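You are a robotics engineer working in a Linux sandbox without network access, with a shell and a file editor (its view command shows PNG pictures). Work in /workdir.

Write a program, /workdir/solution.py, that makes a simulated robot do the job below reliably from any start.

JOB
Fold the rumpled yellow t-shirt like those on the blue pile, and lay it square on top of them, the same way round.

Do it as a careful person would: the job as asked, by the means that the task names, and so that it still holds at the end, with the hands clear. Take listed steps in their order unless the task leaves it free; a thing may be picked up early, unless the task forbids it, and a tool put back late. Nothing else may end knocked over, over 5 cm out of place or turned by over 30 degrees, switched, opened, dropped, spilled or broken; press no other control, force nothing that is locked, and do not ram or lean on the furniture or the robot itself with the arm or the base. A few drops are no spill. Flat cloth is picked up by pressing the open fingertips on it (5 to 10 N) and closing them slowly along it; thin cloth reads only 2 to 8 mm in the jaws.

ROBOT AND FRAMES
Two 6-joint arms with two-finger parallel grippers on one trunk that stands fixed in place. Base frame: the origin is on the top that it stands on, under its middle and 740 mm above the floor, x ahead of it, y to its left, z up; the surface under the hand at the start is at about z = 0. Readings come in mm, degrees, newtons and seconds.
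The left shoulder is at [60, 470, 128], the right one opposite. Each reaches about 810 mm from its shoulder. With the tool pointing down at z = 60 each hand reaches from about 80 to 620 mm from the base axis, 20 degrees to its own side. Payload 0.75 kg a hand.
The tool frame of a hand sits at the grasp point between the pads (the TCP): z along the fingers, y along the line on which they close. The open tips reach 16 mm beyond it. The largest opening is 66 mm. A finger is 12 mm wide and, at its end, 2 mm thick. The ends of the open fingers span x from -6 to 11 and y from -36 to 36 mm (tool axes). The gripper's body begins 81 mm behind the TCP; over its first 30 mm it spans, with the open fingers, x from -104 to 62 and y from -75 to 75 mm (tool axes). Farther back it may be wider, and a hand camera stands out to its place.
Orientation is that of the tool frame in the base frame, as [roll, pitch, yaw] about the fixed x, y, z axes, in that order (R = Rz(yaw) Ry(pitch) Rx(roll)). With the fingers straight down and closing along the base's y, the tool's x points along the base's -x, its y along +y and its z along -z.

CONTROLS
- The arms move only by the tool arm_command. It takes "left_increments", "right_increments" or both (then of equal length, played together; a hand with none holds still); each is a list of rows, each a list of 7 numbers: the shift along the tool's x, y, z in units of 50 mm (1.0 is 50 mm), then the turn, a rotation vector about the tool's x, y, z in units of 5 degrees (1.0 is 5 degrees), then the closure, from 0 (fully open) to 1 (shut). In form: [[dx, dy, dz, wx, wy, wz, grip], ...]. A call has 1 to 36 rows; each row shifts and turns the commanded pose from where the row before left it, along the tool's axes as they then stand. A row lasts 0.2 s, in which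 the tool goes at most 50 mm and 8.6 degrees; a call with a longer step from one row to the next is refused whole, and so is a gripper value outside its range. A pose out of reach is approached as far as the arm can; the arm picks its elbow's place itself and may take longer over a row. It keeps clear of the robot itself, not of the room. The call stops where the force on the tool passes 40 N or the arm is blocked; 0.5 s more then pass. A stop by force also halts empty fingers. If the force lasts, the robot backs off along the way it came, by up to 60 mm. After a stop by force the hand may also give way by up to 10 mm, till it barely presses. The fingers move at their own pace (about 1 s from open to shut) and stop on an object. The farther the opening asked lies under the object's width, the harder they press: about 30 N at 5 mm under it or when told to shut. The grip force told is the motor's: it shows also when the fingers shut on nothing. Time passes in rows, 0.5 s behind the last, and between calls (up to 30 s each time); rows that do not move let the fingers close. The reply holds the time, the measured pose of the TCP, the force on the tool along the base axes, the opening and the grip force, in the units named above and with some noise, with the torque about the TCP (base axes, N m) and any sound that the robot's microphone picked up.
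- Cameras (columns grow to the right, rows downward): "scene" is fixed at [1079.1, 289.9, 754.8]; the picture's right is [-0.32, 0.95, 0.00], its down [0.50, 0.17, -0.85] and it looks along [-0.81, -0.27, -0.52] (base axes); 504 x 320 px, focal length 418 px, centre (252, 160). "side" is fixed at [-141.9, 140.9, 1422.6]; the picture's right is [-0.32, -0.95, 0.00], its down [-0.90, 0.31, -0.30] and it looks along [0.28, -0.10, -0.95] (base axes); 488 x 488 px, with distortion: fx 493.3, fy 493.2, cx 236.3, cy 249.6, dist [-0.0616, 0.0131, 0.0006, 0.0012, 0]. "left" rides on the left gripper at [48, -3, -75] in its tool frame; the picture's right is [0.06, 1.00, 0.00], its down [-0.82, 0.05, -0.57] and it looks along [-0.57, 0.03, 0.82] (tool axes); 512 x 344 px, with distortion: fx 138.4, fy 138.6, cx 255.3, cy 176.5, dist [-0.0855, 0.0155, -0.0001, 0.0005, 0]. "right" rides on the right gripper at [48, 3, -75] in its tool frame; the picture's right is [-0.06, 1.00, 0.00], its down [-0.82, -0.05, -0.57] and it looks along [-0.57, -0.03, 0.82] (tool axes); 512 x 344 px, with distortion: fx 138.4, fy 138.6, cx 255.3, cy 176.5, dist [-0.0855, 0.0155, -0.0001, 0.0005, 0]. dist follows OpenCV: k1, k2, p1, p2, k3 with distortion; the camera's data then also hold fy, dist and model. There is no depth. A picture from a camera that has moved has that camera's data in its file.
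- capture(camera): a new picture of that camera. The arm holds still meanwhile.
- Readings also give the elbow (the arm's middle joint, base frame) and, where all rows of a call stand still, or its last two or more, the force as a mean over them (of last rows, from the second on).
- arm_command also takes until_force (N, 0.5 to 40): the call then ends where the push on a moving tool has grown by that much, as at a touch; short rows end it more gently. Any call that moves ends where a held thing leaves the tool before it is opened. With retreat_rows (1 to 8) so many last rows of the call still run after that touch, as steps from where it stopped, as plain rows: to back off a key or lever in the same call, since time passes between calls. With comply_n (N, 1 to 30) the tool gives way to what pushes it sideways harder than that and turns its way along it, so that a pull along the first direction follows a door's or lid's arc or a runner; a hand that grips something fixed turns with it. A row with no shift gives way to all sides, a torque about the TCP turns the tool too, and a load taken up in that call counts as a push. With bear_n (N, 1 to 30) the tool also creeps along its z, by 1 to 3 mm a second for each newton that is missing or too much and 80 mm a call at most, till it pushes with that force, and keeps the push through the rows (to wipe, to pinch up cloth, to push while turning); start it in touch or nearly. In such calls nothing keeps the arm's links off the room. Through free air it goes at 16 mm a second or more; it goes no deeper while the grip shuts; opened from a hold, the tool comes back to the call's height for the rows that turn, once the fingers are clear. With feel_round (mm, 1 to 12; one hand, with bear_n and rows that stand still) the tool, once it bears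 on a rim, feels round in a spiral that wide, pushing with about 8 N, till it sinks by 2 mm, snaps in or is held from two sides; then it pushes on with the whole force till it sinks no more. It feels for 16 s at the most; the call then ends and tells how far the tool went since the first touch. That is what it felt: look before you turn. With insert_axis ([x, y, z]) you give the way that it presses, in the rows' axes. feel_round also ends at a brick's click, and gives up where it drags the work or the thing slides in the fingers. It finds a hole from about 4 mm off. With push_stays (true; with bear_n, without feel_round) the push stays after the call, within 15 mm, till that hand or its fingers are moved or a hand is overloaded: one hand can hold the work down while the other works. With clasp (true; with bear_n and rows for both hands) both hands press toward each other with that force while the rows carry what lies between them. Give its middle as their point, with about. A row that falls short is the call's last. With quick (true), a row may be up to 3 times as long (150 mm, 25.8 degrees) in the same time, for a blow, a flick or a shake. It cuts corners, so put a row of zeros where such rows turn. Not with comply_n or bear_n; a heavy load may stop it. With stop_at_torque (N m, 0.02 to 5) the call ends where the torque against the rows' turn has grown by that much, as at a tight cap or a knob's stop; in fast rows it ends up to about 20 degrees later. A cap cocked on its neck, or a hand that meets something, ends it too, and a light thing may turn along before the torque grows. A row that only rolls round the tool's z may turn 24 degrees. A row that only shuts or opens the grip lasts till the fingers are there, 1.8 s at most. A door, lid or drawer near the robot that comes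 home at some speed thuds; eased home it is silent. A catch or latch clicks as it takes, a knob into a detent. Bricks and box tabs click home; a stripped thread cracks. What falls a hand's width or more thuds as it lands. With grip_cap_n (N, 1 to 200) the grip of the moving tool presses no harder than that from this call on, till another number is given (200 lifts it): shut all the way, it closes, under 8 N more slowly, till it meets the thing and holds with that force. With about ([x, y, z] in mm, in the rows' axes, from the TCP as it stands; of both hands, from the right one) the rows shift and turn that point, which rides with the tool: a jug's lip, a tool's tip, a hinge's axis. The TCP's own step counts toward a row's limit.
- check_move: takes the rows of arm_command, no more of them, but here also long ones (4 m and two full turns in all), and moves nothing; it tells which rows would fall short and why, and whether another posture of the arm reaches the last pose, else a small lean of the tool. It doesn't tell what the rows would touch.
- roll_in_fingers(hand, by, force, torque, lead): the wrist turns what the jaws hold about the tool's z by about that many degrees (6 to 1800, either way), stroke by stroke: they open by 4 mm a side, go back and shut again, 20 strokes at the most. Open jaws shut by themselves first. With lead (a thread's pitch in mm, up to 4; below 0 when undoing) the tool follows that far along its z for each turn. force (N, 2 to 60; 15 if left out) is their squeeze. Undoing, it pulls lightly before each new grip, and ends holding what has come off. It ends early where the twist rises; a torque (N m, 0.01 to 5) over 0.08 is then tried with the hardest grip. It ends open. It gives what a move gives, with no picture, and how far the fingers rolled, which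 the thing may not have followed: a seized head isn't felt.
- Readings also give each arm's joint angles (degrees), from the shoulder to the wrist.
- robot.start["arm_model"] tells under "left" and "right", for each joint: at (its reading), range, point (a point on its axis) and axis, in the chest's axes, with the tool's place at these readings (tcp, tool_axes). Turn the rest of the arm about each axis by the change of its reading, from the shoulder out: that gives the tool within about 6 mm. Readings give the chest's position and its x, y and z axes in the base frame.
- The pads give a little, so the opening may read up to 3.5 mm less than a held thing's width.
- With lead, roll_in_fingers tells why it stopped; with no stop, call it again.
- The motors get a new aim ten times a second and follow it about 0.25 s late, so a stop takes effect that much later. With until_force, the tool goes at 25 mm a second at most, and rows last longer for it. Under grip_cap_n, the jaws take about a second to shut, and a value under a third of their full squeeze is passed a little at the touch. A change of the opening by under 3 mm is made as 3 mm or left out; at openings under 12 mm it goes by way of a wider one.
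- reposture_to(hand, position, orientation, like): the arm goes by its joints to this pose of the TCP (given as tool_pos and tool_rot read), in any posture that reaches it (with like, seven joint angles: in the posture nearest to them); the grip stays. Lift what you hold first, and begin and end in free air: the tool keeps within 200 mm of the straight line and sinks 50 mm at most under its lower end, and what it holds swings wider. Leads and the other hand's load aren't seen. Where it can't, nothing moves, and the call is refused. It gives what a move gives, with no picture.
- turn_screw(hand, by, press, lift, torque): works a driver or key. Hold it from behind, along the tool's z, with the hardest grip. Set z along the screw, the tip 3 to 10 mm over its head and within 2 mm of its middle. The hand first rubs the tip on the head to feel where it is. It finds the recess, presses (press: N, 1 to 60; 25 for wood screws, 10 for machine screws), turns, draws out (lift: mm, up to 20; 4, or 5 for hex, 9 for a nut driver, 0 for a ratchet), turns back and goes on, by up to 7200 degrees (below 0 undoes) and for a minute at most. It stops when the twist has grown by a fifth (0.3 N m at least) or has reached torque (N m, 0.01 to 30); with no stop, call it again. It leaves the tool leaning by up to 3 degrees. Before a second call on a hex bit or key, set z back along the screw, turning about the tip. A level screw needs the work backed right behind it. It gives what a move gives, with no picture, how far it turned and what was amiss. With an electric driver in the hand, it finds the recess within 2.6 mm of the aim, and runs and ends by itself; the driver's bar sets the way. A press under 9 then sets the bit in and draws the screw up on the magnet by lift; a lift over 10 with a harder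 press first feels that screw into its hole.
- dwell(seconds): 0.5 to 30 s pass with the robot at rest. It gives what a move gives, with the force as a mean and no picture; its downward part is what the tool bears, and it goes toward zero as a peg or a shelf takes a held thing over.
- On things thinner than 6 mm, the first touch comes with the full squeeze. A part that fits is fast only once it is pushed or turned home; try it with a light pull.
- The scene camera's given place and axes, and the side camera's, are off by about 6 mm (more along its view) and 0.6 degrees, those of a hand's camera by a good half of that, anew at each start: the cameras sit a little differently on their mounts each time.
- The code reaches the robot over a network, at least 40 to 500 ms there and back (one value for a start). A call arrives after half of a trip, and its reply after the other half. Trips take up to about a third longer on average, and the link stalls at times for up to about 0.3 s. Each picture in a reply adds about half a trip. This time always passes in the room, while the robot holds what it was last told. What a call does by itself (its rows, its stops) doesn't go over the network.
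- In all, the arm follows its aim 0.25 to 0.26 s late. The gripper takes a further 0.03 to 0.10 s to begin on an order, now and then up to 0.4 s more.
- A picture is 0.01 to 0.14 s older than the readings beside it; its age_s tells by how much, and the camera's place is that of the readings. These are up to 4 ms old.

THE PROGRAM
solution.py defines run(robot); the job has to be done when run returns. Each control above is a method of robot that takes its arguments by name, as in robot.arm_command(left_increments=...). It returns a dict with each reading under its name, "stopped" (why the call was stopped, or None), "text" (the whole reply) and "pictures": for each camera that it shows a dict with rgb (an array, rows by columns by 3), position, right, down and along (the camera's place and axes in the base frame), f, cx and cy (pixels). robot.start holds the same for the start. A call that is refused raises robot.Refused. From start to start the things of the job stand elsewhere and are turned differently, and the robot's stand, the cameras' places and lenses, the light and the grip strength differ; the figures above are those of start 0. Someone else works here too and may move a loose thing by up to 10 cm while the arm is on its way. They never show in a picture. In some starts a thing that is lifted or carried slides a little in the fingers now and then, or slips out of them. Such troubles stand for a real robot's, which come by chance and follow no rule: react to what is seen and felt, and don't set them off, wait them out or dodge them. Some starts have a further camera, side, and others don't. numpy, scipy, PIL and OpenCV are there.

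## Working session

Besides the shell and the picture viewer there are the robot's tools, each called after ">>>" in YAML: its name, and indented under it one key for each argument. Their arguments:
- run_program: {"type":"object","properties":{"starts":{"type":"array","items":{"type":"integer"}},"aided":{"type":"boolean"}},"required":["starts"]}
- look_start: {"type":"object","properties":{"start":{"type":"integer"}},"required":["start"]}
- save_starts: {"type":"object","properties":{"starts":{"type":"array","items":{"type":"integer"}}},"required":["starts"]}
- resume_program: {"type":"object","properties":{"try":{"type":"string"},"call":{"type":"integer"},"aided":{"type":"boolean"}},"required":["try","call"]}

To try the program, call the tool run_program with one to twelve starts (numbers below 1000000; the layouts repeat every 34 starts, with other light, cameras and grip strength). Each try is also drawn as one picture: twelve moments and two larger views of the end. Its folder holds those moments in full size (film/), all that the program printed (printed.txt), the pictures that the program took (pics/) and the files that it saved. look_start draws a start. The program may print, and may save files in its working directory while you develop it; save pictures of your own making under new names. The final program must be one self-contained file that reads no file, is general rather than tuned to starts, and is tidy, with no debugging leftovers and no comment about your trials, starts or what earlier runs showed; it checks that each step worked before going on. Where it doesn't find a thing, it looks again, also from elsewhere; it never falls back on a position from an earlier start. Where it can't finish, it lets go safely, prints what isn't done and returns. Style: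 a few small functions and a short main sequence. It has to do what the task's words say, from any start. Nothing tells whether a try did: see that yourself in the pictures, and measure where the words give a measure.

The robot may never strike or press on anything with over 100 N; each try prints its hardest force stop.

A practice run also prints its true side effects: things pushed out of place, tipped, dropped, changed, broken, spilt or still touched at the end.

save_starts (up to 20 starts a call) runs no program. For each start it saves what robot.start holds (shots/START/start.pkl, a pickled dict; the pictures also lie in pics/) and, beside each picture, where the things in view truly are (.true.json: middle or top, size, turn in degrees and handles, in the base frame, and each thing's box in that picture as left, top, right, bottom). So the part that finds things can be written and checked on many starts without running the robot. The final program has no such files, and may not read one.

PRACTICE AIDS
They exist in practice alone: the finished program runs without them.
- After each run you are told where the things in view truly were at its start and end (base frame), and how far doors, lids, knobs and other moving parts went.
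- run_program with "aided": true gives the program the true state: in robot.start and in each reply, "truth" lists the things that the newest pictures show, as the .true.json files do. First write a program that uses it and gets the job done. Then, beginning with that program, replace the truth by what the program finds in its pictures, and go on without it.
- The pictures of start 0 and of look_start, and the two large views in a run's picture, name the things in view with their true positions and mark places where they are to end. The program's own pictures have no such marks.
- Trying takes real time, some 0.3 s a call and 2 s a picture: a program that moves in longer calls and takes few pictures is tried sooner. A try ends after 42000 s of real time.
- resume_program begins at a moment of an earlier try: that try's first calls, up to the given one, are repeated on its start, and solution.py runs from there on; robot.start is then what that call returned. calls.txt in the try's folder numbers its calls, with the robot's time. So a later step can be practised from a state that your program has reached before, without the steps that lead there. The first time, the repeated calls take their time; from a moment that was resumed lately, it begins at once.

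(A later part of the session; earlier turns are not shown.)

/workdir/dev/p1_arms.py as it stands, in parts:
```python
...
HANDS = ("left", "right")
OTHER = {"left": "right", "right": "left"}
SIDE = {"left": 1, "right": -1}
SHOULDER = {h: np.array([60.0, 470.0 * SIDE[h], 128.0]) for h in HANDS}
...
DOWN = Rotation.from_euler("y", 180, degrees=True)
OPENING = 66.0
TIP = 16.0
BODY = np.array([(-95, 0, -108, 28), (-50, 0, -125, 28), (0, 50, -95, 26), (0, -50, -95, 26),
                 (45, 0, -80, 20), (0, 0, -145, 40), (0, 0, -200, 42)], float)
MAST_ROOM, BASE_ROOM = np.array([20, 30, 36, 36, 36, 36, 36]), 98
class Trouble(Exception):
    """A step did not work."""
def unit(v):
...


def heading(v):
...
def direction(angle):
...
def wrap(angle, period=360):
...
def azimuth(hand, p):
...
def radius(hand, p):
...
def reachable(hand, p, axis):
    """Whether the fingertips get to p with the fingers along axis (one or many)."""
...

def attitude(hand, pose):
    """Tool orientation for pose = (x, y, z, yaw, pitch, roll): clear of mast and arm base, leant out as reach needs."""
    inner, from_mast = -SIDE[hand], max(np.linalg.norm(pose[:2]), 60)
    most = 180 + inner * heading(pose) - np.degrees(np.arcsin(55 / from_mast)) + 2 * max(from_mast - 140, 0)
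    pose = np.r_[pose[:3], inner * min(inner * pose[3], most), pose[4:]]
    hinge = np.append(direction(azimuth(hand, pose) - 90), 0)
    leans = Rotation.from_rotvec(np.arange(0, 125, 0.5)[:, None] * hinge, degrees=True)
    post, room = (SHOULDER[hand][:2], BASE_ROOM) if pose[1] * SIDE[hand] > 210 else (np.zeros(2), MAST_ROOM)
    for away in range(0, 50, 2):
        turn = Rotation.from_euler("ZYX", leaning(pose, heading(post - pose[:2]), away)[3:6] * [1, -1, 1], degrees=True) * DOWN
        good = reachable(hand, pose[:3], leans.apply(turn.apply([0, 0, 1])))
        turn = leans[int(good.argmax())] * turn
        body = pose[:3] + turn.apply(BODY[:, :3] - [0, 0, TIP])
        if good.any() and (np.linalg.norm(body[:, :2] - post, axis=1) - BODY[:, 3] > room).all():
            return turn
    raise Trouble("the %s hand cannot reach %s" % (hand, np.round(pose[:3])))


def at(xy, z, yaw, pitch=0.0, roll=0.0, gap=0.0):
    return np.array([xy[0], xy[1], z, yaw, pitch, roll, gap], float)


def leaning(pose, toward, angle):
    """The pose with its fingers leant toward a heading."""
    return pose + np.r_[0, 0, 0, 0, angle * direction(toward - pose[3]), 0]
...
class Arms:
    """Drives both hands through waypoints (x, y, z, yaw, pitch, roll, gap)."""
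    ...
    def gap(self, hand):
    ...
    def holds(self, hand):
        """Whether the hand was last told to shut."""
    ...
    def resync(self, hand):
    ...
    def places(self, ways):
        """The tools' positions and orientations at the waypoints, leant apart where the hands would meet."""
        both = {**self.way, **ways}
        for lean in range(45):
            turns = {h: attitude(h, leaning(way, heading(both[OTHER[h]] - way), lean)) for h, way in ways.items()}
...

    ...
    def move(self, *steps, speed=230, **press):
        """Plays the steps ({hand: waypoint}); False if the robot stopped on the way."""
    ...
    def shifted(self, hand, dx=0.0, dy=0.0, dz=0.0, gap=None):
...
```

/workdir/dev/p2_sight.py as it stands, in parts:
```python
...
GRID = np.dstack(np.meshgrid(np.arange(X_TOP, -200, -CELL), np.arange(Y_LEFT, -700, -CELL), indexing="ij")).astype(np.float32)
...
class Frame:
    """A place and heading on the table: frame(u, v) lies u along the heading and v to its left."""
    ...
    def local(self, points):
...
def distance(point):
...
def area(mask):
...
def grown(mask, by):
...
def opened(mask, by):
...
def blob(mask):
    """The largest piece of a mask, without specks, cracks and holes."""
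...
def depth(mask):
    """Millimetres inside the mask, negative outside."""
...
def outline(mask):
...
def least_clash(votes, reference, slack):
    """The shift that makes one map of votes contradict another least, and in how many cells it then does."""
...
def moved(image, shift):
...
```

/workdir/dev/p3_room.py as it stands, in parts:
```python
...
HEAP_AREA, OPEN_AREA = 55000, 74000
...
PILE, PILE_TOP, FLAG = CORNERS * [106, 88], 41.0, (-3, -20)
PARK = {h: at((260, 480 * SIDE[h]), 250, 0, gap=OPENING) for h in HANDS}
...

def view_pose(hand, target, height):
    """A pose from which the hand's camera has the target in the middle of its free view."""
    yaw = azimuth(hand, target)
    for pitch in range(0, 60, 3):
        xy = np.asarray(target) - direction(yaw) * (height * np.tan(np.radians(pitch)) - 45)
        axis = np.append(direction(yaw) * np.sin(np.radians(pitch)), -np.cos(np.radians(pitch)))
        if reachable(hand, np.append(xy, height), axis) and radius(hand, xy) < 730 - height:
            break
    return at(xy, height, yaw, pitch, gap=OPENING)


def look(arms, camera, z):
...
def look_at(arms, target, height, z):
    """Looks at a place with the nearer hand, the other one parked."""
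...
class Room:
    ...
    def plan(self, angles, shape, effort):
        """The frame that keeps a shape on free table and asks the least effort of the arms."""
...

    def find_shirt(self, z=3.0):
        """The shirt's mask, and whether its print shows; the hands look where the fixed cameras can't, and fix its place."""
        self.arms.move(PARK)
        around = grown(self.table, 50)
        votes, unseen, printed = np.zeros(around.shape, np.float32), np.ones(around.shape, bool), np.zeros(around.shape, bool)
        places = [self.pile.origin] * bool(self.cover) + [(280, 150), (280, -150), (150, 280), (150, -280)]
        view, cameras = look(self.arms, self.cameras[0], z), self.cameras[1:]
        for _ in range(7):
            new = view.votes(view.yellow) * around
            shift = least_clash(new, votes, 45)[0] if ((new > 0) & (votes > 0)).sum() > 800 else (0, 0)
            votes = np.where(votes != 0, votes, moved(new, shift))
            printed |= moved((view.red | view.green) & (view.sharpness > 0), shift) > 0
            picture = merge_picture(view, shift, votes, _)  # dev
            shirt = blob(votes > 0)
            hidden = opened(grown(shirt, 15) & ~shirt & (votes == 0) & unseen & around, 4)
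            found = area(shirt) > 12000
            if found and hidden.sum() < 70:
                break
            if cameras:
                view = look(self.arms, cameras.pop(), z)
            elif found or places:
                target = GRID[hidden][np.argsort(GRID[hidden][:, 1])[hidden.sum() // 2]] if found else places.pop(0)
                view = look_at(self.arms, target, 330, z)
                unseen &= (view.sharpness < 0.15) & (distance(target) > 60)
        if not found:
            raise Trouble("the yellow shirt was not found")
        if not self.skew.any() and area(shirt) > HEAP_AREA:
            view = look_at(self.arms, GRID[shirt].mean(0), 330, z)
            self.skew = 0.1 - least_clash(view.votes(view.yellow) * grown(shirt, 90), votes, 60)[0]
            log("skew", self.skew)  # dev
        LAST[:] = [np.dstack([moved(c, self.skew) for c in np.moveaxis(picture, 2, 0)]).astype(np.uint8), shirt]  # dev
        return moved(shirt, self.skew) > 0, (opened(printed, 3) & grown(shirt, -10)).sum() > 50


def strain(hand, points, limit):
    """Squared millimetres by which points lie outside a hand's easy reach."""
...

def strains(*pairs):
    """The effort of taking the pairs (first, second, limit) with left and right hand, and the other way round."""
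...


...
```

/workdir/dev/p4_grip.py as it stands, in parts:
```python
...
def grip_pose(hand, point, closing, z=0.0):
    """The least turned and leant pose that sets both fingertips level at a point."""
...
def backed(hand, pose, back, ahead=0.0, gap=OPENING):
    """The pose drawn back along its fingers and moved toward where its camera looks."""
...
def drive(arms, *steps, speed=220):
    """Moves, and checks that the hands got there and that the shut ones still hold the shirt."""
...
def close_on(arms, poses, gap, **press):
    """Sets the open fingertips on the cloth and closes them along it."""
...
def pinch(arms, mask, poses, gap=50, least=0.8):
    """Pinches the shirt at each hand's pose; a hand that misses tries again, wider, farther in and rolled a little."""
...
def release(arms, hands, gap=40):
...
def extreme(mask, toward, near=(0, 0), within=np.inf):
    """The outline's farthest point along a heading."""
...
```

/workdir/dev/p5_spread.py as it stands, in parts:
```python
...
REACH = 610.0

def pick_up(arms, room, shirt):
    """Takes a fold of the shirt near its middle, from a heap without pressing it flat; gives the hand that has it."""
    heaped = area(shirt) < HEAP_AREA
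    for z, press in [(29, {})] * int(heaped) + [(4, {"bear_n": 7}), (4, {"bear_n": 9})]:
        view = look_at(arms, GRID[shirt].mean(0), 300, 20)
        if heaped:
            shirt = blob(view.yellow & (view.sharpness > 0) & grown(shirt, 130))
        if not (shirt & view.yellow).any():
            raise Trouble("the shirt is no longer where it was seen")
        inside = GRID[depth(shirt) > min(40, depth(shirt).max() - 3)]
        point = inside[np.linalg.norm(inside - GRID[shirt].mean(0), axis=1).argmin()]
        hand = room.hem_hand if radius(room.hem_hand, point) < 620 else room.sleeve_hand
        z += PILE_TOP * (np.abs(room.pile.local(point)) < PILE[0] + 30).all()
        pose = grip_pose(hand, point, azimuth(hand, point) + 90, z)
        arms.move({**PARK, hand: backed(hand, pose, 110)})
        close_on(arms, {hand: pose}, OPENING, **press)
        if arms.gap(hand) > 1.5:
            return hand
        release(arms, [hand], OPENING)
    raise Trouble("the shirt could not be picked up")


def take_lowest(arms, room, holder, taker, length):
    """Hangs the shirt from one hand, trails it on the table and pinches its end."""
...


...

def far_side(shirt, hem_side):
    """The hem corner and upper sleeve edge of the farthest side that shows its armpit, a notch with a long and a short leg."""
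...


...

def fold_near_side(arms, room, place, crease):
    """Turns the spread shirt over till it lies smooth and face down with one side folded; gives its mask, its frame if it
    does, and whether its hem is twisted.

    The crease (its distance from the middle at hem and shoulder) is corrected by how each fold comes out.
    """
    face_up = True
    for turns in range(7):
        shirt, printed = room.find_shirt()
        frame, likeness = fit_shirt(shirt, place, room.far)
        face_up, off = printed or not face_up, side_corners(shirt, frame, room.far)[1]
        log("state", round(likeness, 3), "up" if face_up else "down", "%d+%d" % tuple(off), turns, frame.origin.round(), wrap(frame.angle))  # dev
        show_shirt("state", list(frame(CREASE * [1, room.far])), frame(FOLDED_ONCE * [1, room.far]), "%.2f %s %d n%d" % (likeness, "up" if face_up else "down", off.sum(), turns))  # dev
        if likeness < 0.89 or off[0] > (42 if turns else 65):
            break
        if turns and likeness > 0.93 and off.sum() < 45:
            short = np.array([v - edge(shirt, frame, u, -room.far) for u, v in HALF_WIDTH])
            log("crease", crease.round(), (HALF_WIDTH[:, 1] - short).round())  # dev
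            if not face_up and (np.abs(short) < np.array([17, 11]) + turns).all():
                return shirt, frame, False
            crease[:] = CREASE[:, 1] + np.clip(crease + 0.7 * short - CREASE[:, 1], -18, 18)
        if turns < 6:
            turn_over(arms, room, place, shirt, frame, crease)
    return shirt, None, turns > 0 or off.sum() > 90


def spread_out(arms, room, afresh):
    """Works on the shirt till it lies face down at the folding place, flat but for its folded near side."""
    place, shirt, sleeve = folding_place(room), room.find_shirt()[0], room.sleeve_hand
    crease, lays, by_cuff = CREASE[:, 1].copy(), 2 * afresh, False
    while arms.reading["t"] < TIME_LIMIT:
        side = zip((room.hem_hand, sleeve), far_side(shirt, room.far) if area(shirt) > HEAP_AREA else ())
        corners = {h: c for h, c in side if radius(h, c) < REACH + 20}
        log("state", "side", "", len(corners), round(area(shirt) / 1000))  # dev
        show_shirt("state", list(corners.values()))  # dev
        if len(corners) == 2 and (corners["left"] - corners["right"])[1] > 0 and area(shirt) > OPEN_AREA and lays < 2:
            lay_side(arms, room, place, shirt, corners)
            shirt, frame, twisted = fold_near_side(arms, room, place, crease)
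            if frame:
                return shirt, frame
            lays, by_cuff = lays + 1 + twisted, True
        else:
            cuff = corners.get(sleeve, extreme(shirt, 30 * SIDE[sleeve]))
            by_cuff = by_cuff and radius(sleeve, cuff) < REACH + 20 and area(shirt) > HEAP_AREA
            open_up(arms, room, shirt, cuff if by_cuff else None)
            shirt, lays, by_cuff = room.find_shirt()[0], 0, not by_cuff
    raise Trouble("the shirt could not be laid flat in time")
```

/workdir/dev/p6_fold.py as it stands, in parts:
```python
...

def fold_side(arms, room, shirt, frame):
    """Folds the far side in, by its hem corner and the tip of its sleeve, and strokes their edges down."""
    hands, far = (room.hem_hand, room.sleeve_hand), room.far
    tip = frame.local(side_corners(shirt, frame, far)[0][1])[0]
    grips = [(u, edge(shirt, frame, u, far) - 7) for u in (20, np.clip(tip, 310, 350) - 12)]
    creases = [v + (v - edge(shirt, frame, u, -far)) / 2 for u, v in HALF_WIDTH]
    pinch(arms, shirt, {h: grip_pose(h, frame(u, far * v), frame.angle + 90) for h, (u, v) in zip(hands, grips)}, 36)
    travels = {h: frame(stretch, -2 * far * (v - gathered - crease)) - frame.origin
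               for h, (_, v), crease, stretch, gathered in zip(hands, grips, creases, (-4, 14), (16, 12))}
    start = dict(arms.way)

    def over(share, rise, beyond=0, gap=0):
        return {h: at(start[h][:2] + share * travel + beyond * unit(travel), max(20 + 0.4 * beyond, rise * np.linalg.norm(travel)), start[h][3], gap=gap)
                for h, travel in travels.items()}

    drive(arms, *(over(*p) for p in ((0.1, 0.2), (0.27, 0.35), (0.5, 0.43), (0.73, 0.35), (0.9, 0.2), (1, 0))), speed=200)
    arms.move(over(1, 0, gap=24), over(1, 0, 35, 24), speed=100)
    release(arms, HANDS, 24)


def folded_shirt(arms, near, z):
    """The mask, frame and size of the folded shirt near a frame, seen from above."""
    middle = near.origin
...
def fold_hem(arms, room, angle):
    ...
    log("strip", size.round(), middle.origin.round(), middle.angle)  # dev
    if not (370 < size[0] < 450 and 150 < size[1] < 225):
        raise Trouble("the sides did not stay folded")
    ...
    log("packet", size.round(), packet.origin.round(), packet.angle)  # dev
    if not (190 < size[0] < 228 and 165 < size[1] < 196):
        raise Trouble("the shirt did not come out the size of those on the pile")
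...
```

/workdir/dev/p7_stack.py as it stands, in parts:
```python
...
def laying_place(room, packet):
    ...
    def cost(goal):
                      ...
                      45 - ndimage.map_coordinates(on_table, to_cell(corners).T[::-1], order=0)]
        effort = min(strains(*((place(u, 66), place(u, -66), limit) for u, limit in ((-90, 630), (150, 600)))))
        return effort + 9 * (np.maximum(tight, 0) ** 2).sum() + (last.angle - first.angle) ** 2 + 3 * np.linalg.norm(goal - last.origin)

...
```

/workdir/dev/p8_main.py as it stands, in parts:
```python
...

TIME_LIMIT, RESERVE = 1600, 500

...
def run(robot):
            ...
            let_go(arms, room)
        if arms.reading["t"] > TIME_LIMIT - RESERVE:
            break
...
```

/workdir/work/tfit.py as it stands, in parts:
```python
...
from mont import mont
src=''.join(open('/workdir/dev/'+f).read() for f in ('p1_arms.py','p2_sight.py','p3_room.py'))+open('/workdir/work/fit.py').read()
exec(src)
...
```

View /workdir/view/a.png

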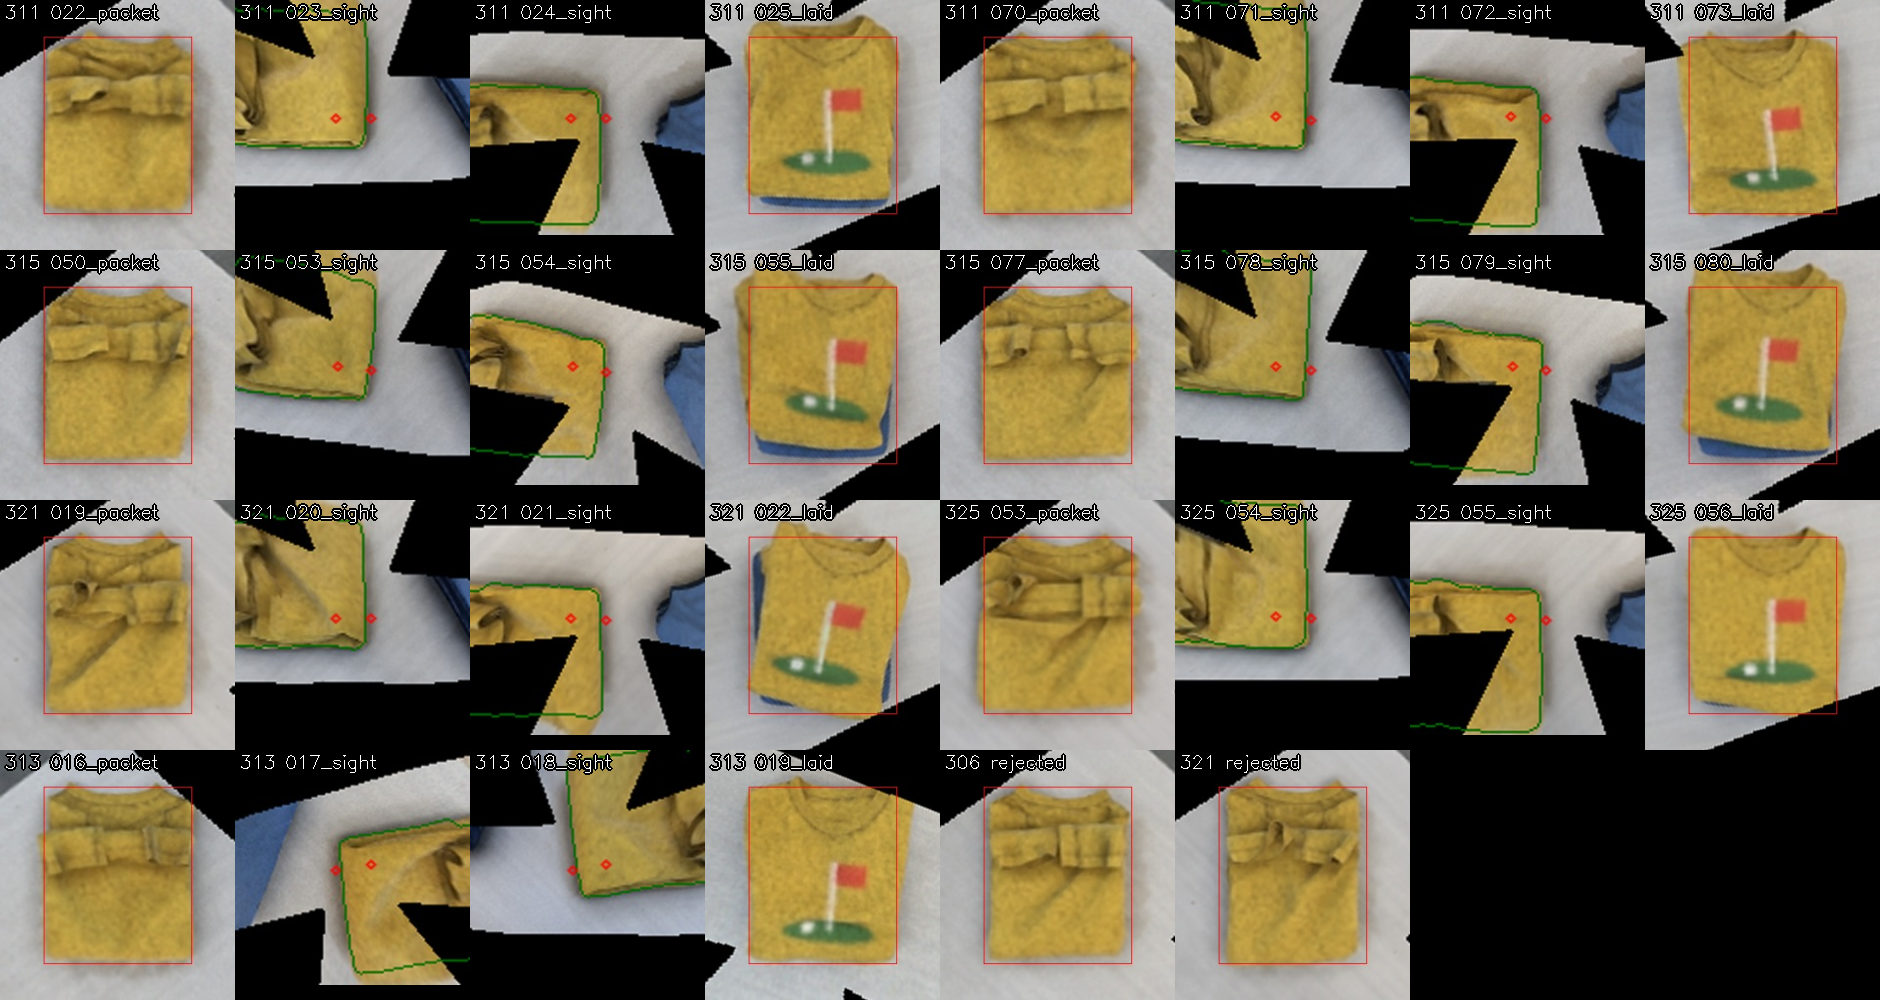

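```bash
cd /workdir && grep -h "t=339.2" runs/060_start311/log.txt | cut -c100-700; echo; for d in runs/054_* runs/060_*; do grep -H "out of reach\|meet the\|blocked\|fell short\|\[['\"]" $d/log.txt | grep "t=" | sed 's/runs.//; s/.log.txt:\[ *[0-9]*\]//; s/ F\[[^]]*\]//g; s/ w[0-9.]*//g; s/approached as far as the arm can//; s/hand out of reach//' | cut -c1-235; done | head -70; grep -h "pile \[\|push to" runs/060_start311/log.txt runs/060_start325/log.txt runs/060_start321/log.txt| cut -c9-40 | tr '\n' ';'
```

```text
] w6.2 F[2, 5, 1]  ["left hand out of reach, approached as far as the arm can: row 5 (row 5: the arm would meet the robot's body; short by 8.0 mm and 1.0 degrees)"]

054_start273 t=325.9 | l [153, -128, 101] e[18, 6, 18] | r [191, -245, 75] e[0, 0, 1]  ["left , : row 5 (row 5: the armould meet the robot's body; short by 24.0 mm and 4.0 degrees)"]
054_start273 t=327.6 | l [154, -128, 102] e[45, 19, -89] | r [189, -245, 72] e[33, 13, -118]  ["left , : row 1 (row 1: the armould meet the robot's body; short by 14.0 mm and 2.0 degrees)"]
054_start278 t=661.2 | l [160, -131, 86] e[17, 8, 15] | r [204, -245, 73] e[1, 3, 0]  ["left , : row 5 (row 5: the armould meet the robot's body; short by 18.0 mm and 3.0 degrees)"]
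054_start278 t=662.8 | l [161, -129, 86] e[45, 25, -98] | r [203, -249, 72] e[28, 19, -113]  ["left , : row 1 (row 1: the armould meet the robot's body; short by 13.0 mm and 1.0 degrees)"]
060_start311 t=339.2 | l [153, -130, 105] e[27, 12, 24] | r [213, -243, 88] e[17, 7, 15]  ["left , : row 5 (row 5: the armould meet the robot's body; short by 8.0 mm and 1.0 degrees)"]
060_start311 t=340.7 | l [149, -129, 104] e[48, 29, -85] | r [210, -249, 78] e[40, 19, -105]  ["left , : row 1 (row 1: the armould meet the robot's body; short by 18.0 mm and 4.0 degrees)"]
060_start311 t=784.4 | l [95, -113, 127] e[4, 7, 7]  ["left , : row 16 (row 16: the armould meet the robot's body; short by 7.0 mm and 1.0 degrees)"]
060_start311 t=786.1 | l [99, -119, 108] e[-29, 14, 86]  ["left , : row 1 (row 1: the armould meet the robot's body; short by 13.0 mm and 1.0 degrees)"]
060_start311 t=1250.5 | l [160, -154, 94] e[16, 5, 14] | r [221, -270, 76] e[2, 2, 3]  ["left , : row 6 (row 6: the armould meet the robot's body; short by 18.0 mm and 5.0 degrees)"]
060_start311 t=1251.8 | l [157, -152, 92] e[38, 22, -96] | r [222, -274, 72] e[28, 17, -112]  ["left , : row 1 (row 1: the armould meet the robot's body; short by 11.0 mm and 2.0 degrees)"]
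060_start315 t=710.9 | l [143, -132, 104] e[23, 9, 20] | r [196, -222, 86] e[18, 10, 17]  ["left , : row 5 (row 5: the armould meet the robot's body; short by 5.0 mm and 2.0 degrees)"]
060_start315 t=712.1 | l [144, -132, 105] e[45, 17, -89] | r [187, -228, 77] e[38, 22, -103]  ["left , : row 1 (row 1: the armould meet the robot's body; short by 16.0 mm and 5.0 degrees)"]
060_start315 t=1128.8 | l [144, -125, 112] e[32, 14, 27] | r [201, -238, 89] e[17, 10, 18]  ["left , : row 4 (row 4: the armould meet the robot's body; short by 15.0 mm and 2.0 degrees)"]
060_start315 t=1130.2 | l [145, -122, 111] e[56, 28, -83] | r [194, -246, 79] e[38, 20, -103]  ["left , : row 1 (row 1: the armould meet the robot's body; short by 22.0 mm and 3.0 degrees)"]
060_start321 t=326.2 | l [163, -128, 88] e[18, 5, 14] | r [202, -237, 80] e[4, 1, 4]  ["left , : row 7 (row 7: the armould meet the robot's body; short by 17.0 mm and 3.0 degrees)"]
060_start321 t=327.6 | l [161, -126, 86] e[44, 22, -99] | r [201, -241, 75] e[37, 13, -115]  ["left , : row 1 (row 1: the armould meet the robot's body; short by 12.0 mm and 1.0 degrees)"]
060_start321 t=1007.5 | l [-37, 791, 330] e[47, -56, -16] | r [261, -476, 268] e[0, 0, -1]  ['left , : row 16 (row 16: joint 6 at its end (1 is at the shoulder); short by 34.0 mm and 7.0 degrees)']
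060_start321 t=1019.9 | l [17, 819, 334] e[34, -50, -12] | r [261, -475, 268] e[0, 1, 0]  ['left , : row 14 (row 14: joint 6 at its end (1 is at the shoulder); short by 32.0 mm and 7.0 degrees)']
060_start321 t=1039.0 | l [-38, 797, 334] e[46, -50, -12] | r [261, -476, 269] e[0, 0, 1]  ['left , : row 16 (row 16: joint 6 at its end (1 is at the shoulder); short by 32.0 mm and 6.0 degrees)']
060_start321 t=1064.8 | l [-38, 796, 333] e[46, -51, -14] | r [261, -476, 268] e[0, 0, 0]  ['left , : row 15 (row 15: joint 6 at its end (1 is at the shoulder); short by 34.0 mm and 7.0 degrees)']
060_start339 t=1238.9 | r [143, 116, 104] e[8, 0, 3]  ['the right forearm leant on something, up to 5 N']
060_start339 t=1241.2 | r [191, 122, 20] e[-5, 4, 8]  ['the right forearm leant on something, up to 5 N']
pile [ 478. -446.] 46 None None ;pile [ 479. -446.] 46 None None ;push to [ 352. -306.] 38;pile [ 352. -300.] 42 None None ;push to [ 245. -150.] 29;pile [ 243. -153.] 32 None None ;pile [ 243. -153.] 32 None None ;push to [ 352. -306.] 39;pile [ 352. -298.] 38 None None ;push to [ 479. -445.] 45;pile [ 481. -446.] 44 None None ;pile [ 478. -444.] 43 None None ;push to [ 365. -312.] 38;pile [ 366. -309.] 41 None None ;push to [ 265. -170.] 31;pile [ 265. -172.] 34 None None ;pile [ 265. -172.] 34 None None ;push to [ 366. -313.] 37;pile [ 364. -308.] 36 None None ;push to [ 479. -445.] 45;pile [ 476. -441.] 44 None None ;pile [ 483. -445.] 46 None None ;pile [ 482. -445.] 45 None None ;push to [ 366. -314.] 38;pile [ 362. -309.] 43 None None ;push to [ 265. -170.] 27;pile [ 264. -167.] 32 None None ;pile [ 264. -167.] 32 None None ;push to [ 365. -312.] 38;pile [ 364. -310.] 37 None None ;push to [ 483. -445.] 46;pile [ 481. -438.] 46 None None ;pile [ 511. -482.] 47 None None ;pile [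 511. -480.] 46 None None ;push to [ 368. -324.] 39;pile [ 364. -314.] 44 None None ;push to [ 245. -151.] 28;pile [ 247. -148.] 29 None None ;pile [ 247. -148.] 29 None None ;push to [ 366. -324.] 38;pile [ 363. -317.] 39 None None ;push to [ 512. -481.] 47;pile [ 508. -470.] 46 None None ;
```

```bash
cd /workdir
python - <<'E'
import numpy as np,sys,cv2,glob
exec(open('dev/p1_arms.py').read())
for z in (0,50,100,150,200,250,300,350,400,500,580):
    ok=[]
    for r in range(60,420,5):
        try: attitude('left',at((60+r*0.7,470-r*0.714),z,-45)); ok.append(r)
        except Trouble: pass
    bad=[r for r in range(60,420,5) if r not in ok]
    t=attitude('left',at((60+(max(bad)+5)*0.7,470-(max(bad)+5)*0.714),z,-45)).apply([0,0,1]) if bad else None
    print(z,bad[:1],bad[-1:], None if t is None else round(np.degrees(np.arccos(-t[2]))))
sys.path.insert(0,'tools')
from mont import mont
fs=['runs/060_start318/d105_state.jpg','runs/060_start318/d108_strip.jpg']+glob.glob('runs/060_start318/d*end.jpg')+glob.glob('runs/060_start321/d*end.jpg')+glob.glob('runs/060_start332/d*end.jpg')+['runs/060_start318/d007_state.jpg']
cv2.imwrite('view/a.png',mont([cv2.imread(f) for f in fs],3,1.2,[f[13:] for f in fs]))
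E
grep "state 0.96\|strip\|skew\|merged" runs/060_start318/log.txt | tail -7;  grep "skew" runs/060_start*/log.txt | cut -c10-
```

```text
0 [60] [75] 48
50 [60] [75] 48
100 [60] [75] 48
150 [60] [75] 48
200 [60] [95] 35
250 [60] [125] 19
300 [60] [150] 6
350 [60] [170] 4
400 [60] [190] 14
500 [60] [250] 31
580 [60] [320] 57
[ 8968] merged 1 [-20.  10.]
[ 8970] merged 2 [-20.  10.]
[ 8970] state 0.961 down 4+18 1 [270. 101.] -92.0
[ 9030] merged 1 [-15.   27.5]
[ 9032] merged 2 [-17.5  -2.5]
[ 9032] saved 108 strip
[ 9032] strip [455. 188.] [ 268. -101.] -90.0
start306/log.txt:[ 1597] skew [12.6  7.6]
start311/log.txt:[ 1540] skew [-4.9 -7.4]
start313/log.txt:[ 1298] skew [ 5.1 12.6]
start315/log.txt:[ 2453] skew [-4.9 -2.4]
start318/log.txt:[ 1636] skew [22.6 -9.9]
start321/log.txt:[ 1534] skew [-4.9  7.6]
start322/log.txt:[ 1320] skew [0.1 2.6]
start325/log.txt:[ 1336] skew [20.1  0.1]
start330/log.txt:[ 1818] skew [-4.9 10.1]
start339/log.txt:[ 1468] skew [10.1  2.6]
```

View /workdir/view/a.png

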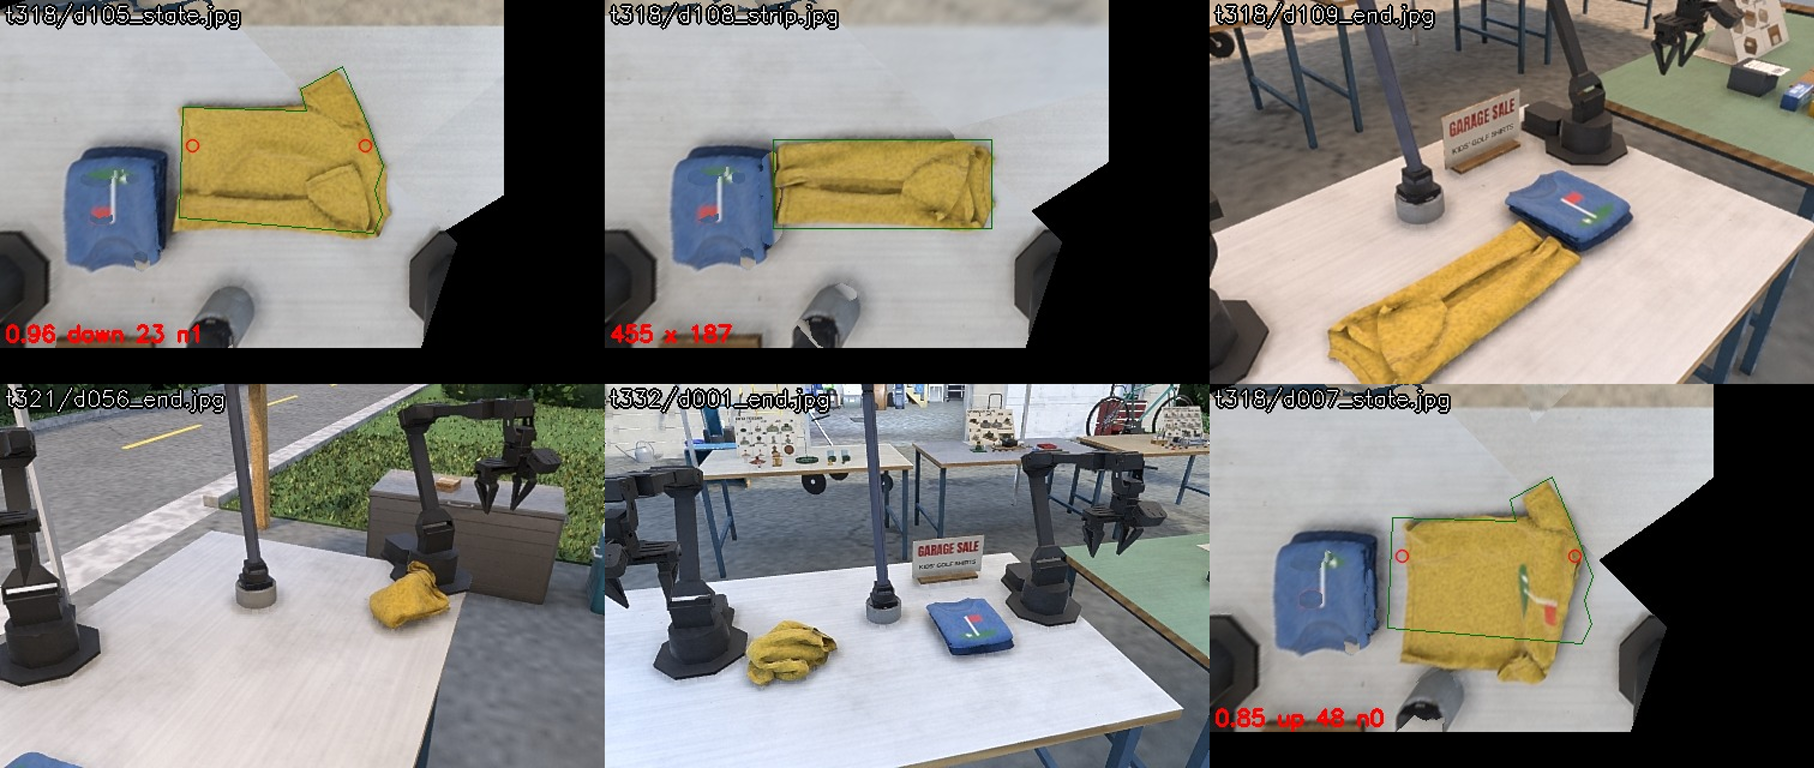

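```bash
cd /workdir && python - <<'E'
import sys
sys.path.insert(0,'tools')
from ed import sub, func
func('p1_arms.py','attitude','''def attitude(hand, pose):
    """Tool orientation for pose = (x, y, z, yaw, pitch, roll): clear of mast and arm base, leant out as reach needs."""
    inner, from_mast = -SIDE[hand], max(np.linalg.norm(pose[:2]), 60)
    most = 180 + inner * heading(pose) - np.degrees(np.arcsin(55 / from_mast)) + 2 * max(from_mast - 140, 0)
    pose = np.r_[pose[:3], inner * min(inner * pose[3], most), pose[4:]]
    hinge = np.append(direction(azimuth(hand, pose) - 90), 0)
    leans = Rotation.from_rotvec(np.arange(0, 125, 0.5)[:, None] * hinge, degrees=True)
    post, room = (SHOULDER[hand][:2], BASE_ROOM) if pose[1] * SIDE[hand] > 210 else (np.zeros(2), MAST_ROOM)
    toward = heading(post - pose[:2]) if pose[1] * SIDE[hand] > 0 else 180
    for away in range(0, 60, 2):
        turn = Rotation.from_euler("ZYX", leaning(pose, toward, away)[3:6] * [1, -1, 1], degrees=True) * DOWN
        good = reachable(hand, pose[:3], leans.apply(turn.apply([0, 0, 1])))
        turn = leans[int(good.argmax())] * turn
        body = pose[:3] + turn.apply(BODY[:, :3] - [0, 0, TIP])
        forearm_clear = body[-1, 1] * SIDE[hand] > 0 or body[-1, 0] > 62
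        if good.any() and forearm_clear and (np.linalg.norm(body[:, :2] - post, axis=1) - BODY[:, 3] > room).all():
            return turn
    raise Trouble("the %s hand cannot reach %s" % (hand, np.round(pose[:3])))


def off_shoulder(hand, pose):
    """The pose moved out of the funnel above the shoulder, into which the hand doesn't get."""
    return pose + np.r_[max(0.55 * pose[2] + 10 - radius(hand, pose), 0) * direction(azimuth(hand, pose)), np.zeros(5)]
''')
sub('p1_arms.py','''        both = {**self.way, **ways}
''','''        ways = {h: off_shoulder(h, way) for h, way in ways.items()}
        both = {**self.way, **ways}
''')
func('p3_room.py','view_pose','''def view_pose(hand, target, height):
    """A pose from which the hand's camera has the target in the middle of its free view."""
    yaw = azimuth(hand, target)
    for pitch in range(0, 60, 3):
        out = max(radius(hand, target) + 45 - height * np.tan(np.radians(pitch)), 240)
        xy = SHOULDER[hand][:2] + out * direction(yaw)
        axis = np.append(direction(yaw) * np.sin(np.radians(pitch)), -np.cos(np.radians(pitch)))
        if reachable(hand, np.append(xy, height), axis) and out < 730 - height:
            break
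    return at(xy, height, yaw, pitch, gap=OPENING)
''')
func('p3_room.py','    find_shirt','''    def find_shirt(self, z=3.0):
        """The shirt's mask, and whether its print shows; the hands look where the fixed cameras can't, and fix its place."""
        self.arms.move(PARK)
        around = grown(self.table, 50)
        votes, unseen, printed = np.zeros(around.shape, np.float32), np.ones(around.shape, bool), np.zeros(around.shape, bool)
        places = [self.pile.origin] * bool(self.cover) + [(280, 150), (280, -150), (150, 280), (150, -280)]
        view, cameras, expected, slack = look(self.arms, self.cameras[0], z), self.cameras[1:], np.zeros(2), 45
        for _ in range(7):
            new = view.votes(view.yellow) * around
            shift = expected + (least_clash(moved(new, expected), votes, slack)[0] if ((new > 0) & (votes > 0)).sum() > 800 else 0)
            votes = np.where(votes != 0, votes, moved(new, shift))
            printed |= moved((view.red | view.green) & (view.sharpness > 0), shift) > 0
            picture = merge_picture(view, shift, votes, _)  # dev
            shirt = blob(votes > 0)
            hidden = opened(grown(shirt, 15) & ~shirt & (votes == 0) & unseen & around, 4)
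            found = area(shirt) > 12000
            if found and hidden.sum() < 70:
                break
            if cameras:
                view = look(self.arms, cameras.pop(), z)
            elif found or places:
                target = GRID[hidden][np.argsort(GRID[hidden][:, 1])[hidden.sum() // 2]] if found else places.pop(0)
                view, expected, slack = look_at(self.arms, target, 330, z), -self.skew, 10 if self.skew.any() else 45
                unseen &= (view.sharpness < 0.15) & (distance(target) > 60)
        if not found:
            raise Trouble("the yellow shirt was not found")
        if not self.skew.any() and area(shirt) > OPEN_AREA:
            view = look_at(self.arms, GRID[shirt].mean(0), 330, z)
            self.skew = 0.1 - least_clash(view.votes(view.yellow) * grown(shirt, 90), votes, 60)[0]
            log("skew", self.skew)  # dev
        LAST[:] = [np.dstack([moved(c, self.skew) for c in np.moveaxis(picture, 2, 0)]).astype(np.uint8), shirt]  # dev
        return moved(shirt, self.skew) > 0, (opened(printed, 3) & grown(shirt, -10)).sum() > 50
''')
func('p5_spread.py','pick_up','''def pick_up(arms, room, shirt):
    """Takes a fold of the shirt: of a heap without pressing it flat, on the pile near the collar; gives the hand that has it."""
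    on_pile = (np.abs(room.pile.local(GRID[shirt].mean(0))) < PILE[0]).all()
    heaped = area(shirt) < HEAP_AREA and not on_pile
    for z, press in [(29, {})] * int(heaped) + [(4, {"bear_n": 7}), (4, {"bear_n": 9})]:
        view = look_at(arms, GRID[shirt].mean(0), 300, 20 + PILE_TOP * on_pile)
        if heaped or on_pile:
            shirt = blob(view.yellow & (view.sharpness > 0) & grown(shirt, 130))
        if not (shirt & view.yellow).any():
            raise Trouble("the shirt is no longer where it was seen")
        inside = GRID[depth(shirt) > min(40, depth(shirt).max() - 3)]
        point = inside[np.linalg.norm(inside - (room.pile(80, 0) if on_pile else GRID[shirt].mean(0)), axis=1).argmin()]
        hand = room.hem_hand if radius(room.hem_hand, point) < 620 else room.sleeve_hand
        z += (PILE_TOP + 6) * (np.abs(room.pile.local(point)) < PILE[0] + 30).all()
        pose = grip_pose(hand, point, azimuth(hand, point) + 90, z)
        arms.move({**PARK, hand: backed(hand, pose, 110)})
        close_on(arms, {hand: pose}, OPENING, **press)
        if arms.gap(hand) > 1.5:
            return hand
        release(arms, [hand], OPENING)
    raise Trouble("the shirt could not be picked up")
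''')
func('p5_spread.py','take_lowest','''def find_end(arms, room, hand, lane, places, height):
    """The trailed shirt's mask and its end, seen over the first of the places that shows it."""
    for place in places:
        arms.move({hand: view_pose(hand, place, height)})
        view = look(arms, hand, 3)
        tail = blob(view.yellow & (view.sharpness > 0) & grown(room.table, 50))
        if tail.any():
            return tail, extreme(tail, lane.angle + 180)
    raise Trouble("the shirt's end was not seen")


def take_lowest(arms, room, holder, taker, length):
    """Hangs the shirt from one hand, trails it on the table and pinches its end."""
    for _ in range(3):
        reach = length + 80 if taker == holder else 320
        lane = room.plan(90 * SIDE[holder] + np.arange(-45, 46, 15), [(-50, 85), (-50, -85), (reach, -85), (reach, 85)],
                         lambda f: strain(holder, f(0, 0), 560) + strain(holder, f(length, 0), 540) + strain(taker, f(40, 0), 500) + strain(taker, f(160, 0), 600))
        yaw, stop = azimuth(holder, lane.origin), lane(length, 0)
        drive(arms, {holder: arms.shifted(holder, dz=120)}, {holder: at(lane.origin, length + 90, yaw), OTHER[holder]: PARK[OTHER[holder]]})
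        drive(arms, {holder: at(lane(30, 0), length, yaw)}, {holder: at(stop, length / 3, (yaw + azimuth(holder, stop)) / 2)})
        if taker == holder:
            set_down(arms, holder)
        end = find_end(arms, room, taker, lane, (lane(80, 0), lane(length - 100, 0)), 300)[1]
        if arms.holds(holder) and np.linalg.norm(end - stop) < 245 and radius(taker, end) < REACH:
            set_down(arms, holder)
            arms.move({holder: PARK[holder]})
        tail, end = find_end(arms, room, taker, lane, [end], 170)
        if radius(taker, end) < REACH + 10:
            return pinch_tip(arms, tail, taker, end)
        if not arms.holds(holder):
            break
        length = max(length + REACH - 50 - radius(taker, end), 200)
    raise Trouble("the shirt's end stayed out of reach")
''')
func('p5_spread.py','far_side','''def sides_of(shirt, hem_side):
    """Hem corner and upper sleeve edge of each side that shows its armpit, a notch with a long and a short leg; the farthest first."""
    points, sides = outline(shirt), []
    hull = np.sort(ConvexHull(points).vertices)
    for first, last in zip(hull, np.roll(hull, -1)):
        bay = np.roll(points, -first, 0)[:(last - first) % len(points) + 1]
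        bay = bay if (bay[0] - bay[-1])[1] * hem_side > 0 else bay[::-1]
        along, across = np.abs(Frame(bay[0], heading(bay[-1] - bay[0])).local(bay).T)
        if across.max() > 28 and along[-1] > 130:
            end, cuff = (bay[0], bay[-1]) if along[across.argmax()] > 0.45 * along[-1] else (bay[-1], bay[0])
            armpit = Frame(bay[across.argmax()], heading(bay[across.argmax()] - end))
            side = np.sign(armpit.local(cuff)[1])
            hem = extreme(shirt, armpit.angle + 135 * side, armpit(-230, 0), 90)
            sleeve = extreme(shirt, armpit.angle + 65 * side, armpit(60, 80 * side), 90)
            outward = side * armpit.axes[1, 0]
            if 235 < np.linalg.norm(hem - sleeve) < 385 and outward > -0.45:
                sides.append((outward, hem, extreme(shirt, armpit.angle - 20 * side, sleeve, 55)))
    return [s[1:] for s in sorted(sides, key=lambda s: -s[0])]
''')
func('p5_spread.py','spread_out','''def spread_out(arms, room, afresh):
    """Works on the shirt till it lies face down at the folding place, flat but for its folded near side.

    Till a side shows it is opened again: twice from a sleeve, or the corner most likely to be one, then from its middle.
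    """
    place, shirt, hem, sleeve = folding_place(room), room.find_shirt()[0], room.hem_hand, room.sleeve_hand
    crease, lays, openings = CREASE[:, 1].copy(), 2 * afresh, int(room.skew.any())
    while arms.reading["t"] < TIME_LIMIT:
        sides = [s for s in sides_of(shirt, room.far) if area(shirt) > OPEN_AREA and handy(room, sleeve, s[1])]
        corner, cuff = sides[0] if sides else (None, extreme(shirt, 30 * SIDE[sleeve]))
        log("state", "side", "", len(sides), round(area(shirt) / 1000))  # dev
        show_shirt("state", [c for c in (corner, cuff) if c is not None])  # dev
        if sides and lays < 2 and handy(room, hem, corner) and (corner - cuff)[1] * room.far > 0:
            lay_side(arms, room, place, shirt, {hem: corner, sleeve: cuff})
            shirt, frame, twisted = fold_near_side(arms, room, place, crease)
            if frame:
                return shirt, frame
            lays, openings = lays + 1 + twisted, 1
        else:
            openings = openings % 3 * handy(room, sleeve, cuff)
            log("opening", openings)  # dev
            open_up(arms, room, shirt, cuff if openings else None)
            shirt, lays, openings = room.find_shirt()[0], 0, openings + 1
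    raise Trouble("the shirt could not be laid flat in time")
''')
sub('p3_room.py','''def strains(*pairs):''','''def handy(room, hand, point):
    """Whether a hand can pinch at a point on the table."""
    return bool(strain(hand, point, REACH) < 500 and (np.abs(room.pile.local(point)) > PILE[0]).any())


def strains(*pairs):''')
func('p5_spread.py','fold_near_side','''def fold_near_side(arms, room, place, crease):
    """Turns the spread shirt over till it lies smooth and face down with one side folded; gives its mask, its frame if it
    does, and whether its hem is twisted.

    The crease (its distance from the middle at hem and shoulder) is corrected by how each fold comes out.
    """
    face_up = True
    for turns in range(7):
        shirt, printed = room.find_shirt()
        frame, likeness = fit_shirt(shirt, place, room.far)
        face_up, off = printed or not face_up, side_corners(shirt, frame, room.far)[1]
        log("state", round(likeness, 3), "up" if face_up else "down", "%d+%d" % tuple(off), turns, frame.origin.round(), wrap(frame.angle))  # dev
        show_shirt("state", list(frame(CREASE * [1, room.far])), frame(FOLDED_ONCE * [1, room.far]), "%.2f %s %d n%d" % (likeness, "up" if face_up else "down", off.sum(), turns))  # dev
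        if likeness < 0.89 or off[0] > (42 if turns else 65):
            break
        if turns and likeness > 0.945 - off[1] / 2500 and (off < (25, 60)).all():
            short = np.array([v - edge(shirt, frame, u, -room.far) for u, v in HALF_WIDTH])
            log("crease", crease.round(), (HALF_WIDTH[:, 1] - short).round())  # dev
            if not face_up and (np.abs(short + 3) < np.array([21, 14]) + 1.5 * turns).all():
                return shirt, frame, False
            crease[:] = CREASE[:, 1] + np.clip(crease + 0.5 * short - CREASE[:, 1], -18, 18)
        if turns + (not face_up) > 5:
            break
        turn_over(arms, room, place, shirt, frame, crease)
    return shirt, None, turns > 0 or off.sum() > 90
''')
func('p6_fold.py','fold_side','''def fold_side(arms, room, shirt, frame):
    """Folds the far side in by its hem corner and the tip of its sleeve, which is drawn out first, and strokes their edges down."""
    hands, far = (room.hem_hand, room.sleeve_hand), room.far
    tip = frame.local(side_corners(shirt, frame, far)[0][1])[0]
    grips = np.array([(u, edge(shirt, frame, u, far) - 7) for u in (20, np.clip(tip, 285, 350) - 12)])
    drawn_out = np.maximum(grips, [(0, 0), (310, 238)])
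    short = np.array([v - edge(shirt, frame, u, -far) for u, v in HALF_WIDTH])
    creases = HALF_WIDTH[:, 1] + np.maximum(0.5 * short, 0.8 * short)
    log("fold side", grips.round().tolist(), creases.round())  # dev
    pinch(arms, shirt, {h: grip_pose(h, frame(u, far * v), frame.angle + 90) for h, (u, v) in zip(hands, grips)}, 36)
    travels = dict(zip(hands, np.c_[(-4, 14), -2 * far * (drawn_out[:, 1] - (16, 12) - creases)] @ frame.axes))
    start = {h: arms.shifted(h, *tug) for h, tug in zip(hands, (drawn_out - grips) * [1, far] @ frame.axes)}

    def over(share, rise, beyond=0, gap=0):
        return {h: at(start[h][:2] + share * travel + beyond * unit(travel), max(20 + 0.4 * beyond, rise * np.linalg.norm(travel)), start[h][3], gap=gap)
                for h, travel in travels.items()}

    drive(arms, {**over(0, 0), "rows": 3})
    drive(arms, *(over(*p) for p in ((0.1, 0.2), (0.27, 0.35), (0.5, 0.43), (0.73, 0.35), (0.9, 0.2), (1, 0))), speed=200)
    arms.move(over(1, 0, gap=24), over(1, 0, 35, 24), speed=100)
    release(arms, HANDS, 24)
''')
sub('p6_fold.py','370 < size[0] < 450 and 150 < size[1] < 225','370 < size[0] < 465 and 145 < size[1] < 225')
sub('p6_fold.py','190 < size[0] < 228 and 165 < size[1] < 196','188 < size[0] < 230 and 157 < size[1] < 202')
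sub('p7_stack.py','for u, limit in ((-90, 630), (150, 600))','for u, limit in ((-125, 660), (-90, 630), (150, 600))')
sub('p8_main.py','TIME_LIMIT, RESERVE = 1600, 500','TIME_LIMIT, RESERVE = 1750, 450')
sub('p8_main.py','> TIME_LIMIT - RESERVE:','> TIME_LIMIT - RESERVE * bool(room and room.cover):')
E
cat > dev/again.py <<'E'

import re as _re
def restore(robot, run):
    text = open("/workdir/runs/%s_start%d/log.txt" % (run, START)).read(); arms = Arms(robot)
    for h, m in zip(HANDS, _re.findall(r"calibrated (\[.*?\])", text)): arms.errors[h] = np.array(eval(m)); arms.resync(h)
    x, y, a = map(float, _re.search(r"pile \[ *([-\d.]+) +([-\d.]+)\] (-?\d+)", text).groups())
    room = QuickRoom(arms, Frame((x, y), a)); room.home, room.cover = room.pile, None
    if START % 34 == 12: room.table = GRID[..., 0] < 600
    room.skew = np.array(_re.search(r"skew \[(.*?)\]", text).group(1).split(), float)
    room.cameras = ["scene"] if START % 2 == 0 else ["side", "scene"]
    return arms, room
E
cat > dev/e61.py <<'E'

def run(robot):
    arms, room = restore(robot, "060"); place = folding_place(room)
    shirt = room.find_shirt()[0]; frame, likeness = fit_shirt(shirt, place, room.far)
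    show_shirt("state", [], frame(FOLDED_ONCE * [1, room.far])); print(likeness, side_corners(shirt, frame, room.far)[1])
    try:
        fold_side(arms, room, shirt, frame); stack(arms, room, fold_hem(arms, room, frame.angle))
    except Trouble as e: print(e)
    arms.move(PARK); snap(arms, "end")
E
grep -n "OPEN\|span" tools/seq.py; grep -n "far_side" -r dev/p*.py tools/sim.py; python tools/build.py; for s in 0 1; do (timeout 500 python tools/sim.py $s 2>&1 | tail -3) & done; wait;  grep -B2 "state 0.9[45].* down 4+52" runs/060_start315/log.txt | cut -c1-60
```

```text
9:        elif w[0]=='span': o.append('OPEN')
1360 lines
 pile [ 418. -366.] 44 None None None
The shirt is folded and lies on the pile.
0 t=275
 pile [ 488. -443.] 47 None None None
The shirt is folded and lies on the pile.
1 t=278
[ 2997] t=270.2 | l [263, 490, 264] e[-1, -1, -4] w66.0 F[-2
[ 2998] merged 1 [17.5 15. ]
[ 2998] state 0.953 down 4+52 2 [ 200. -187.] 82.0
```

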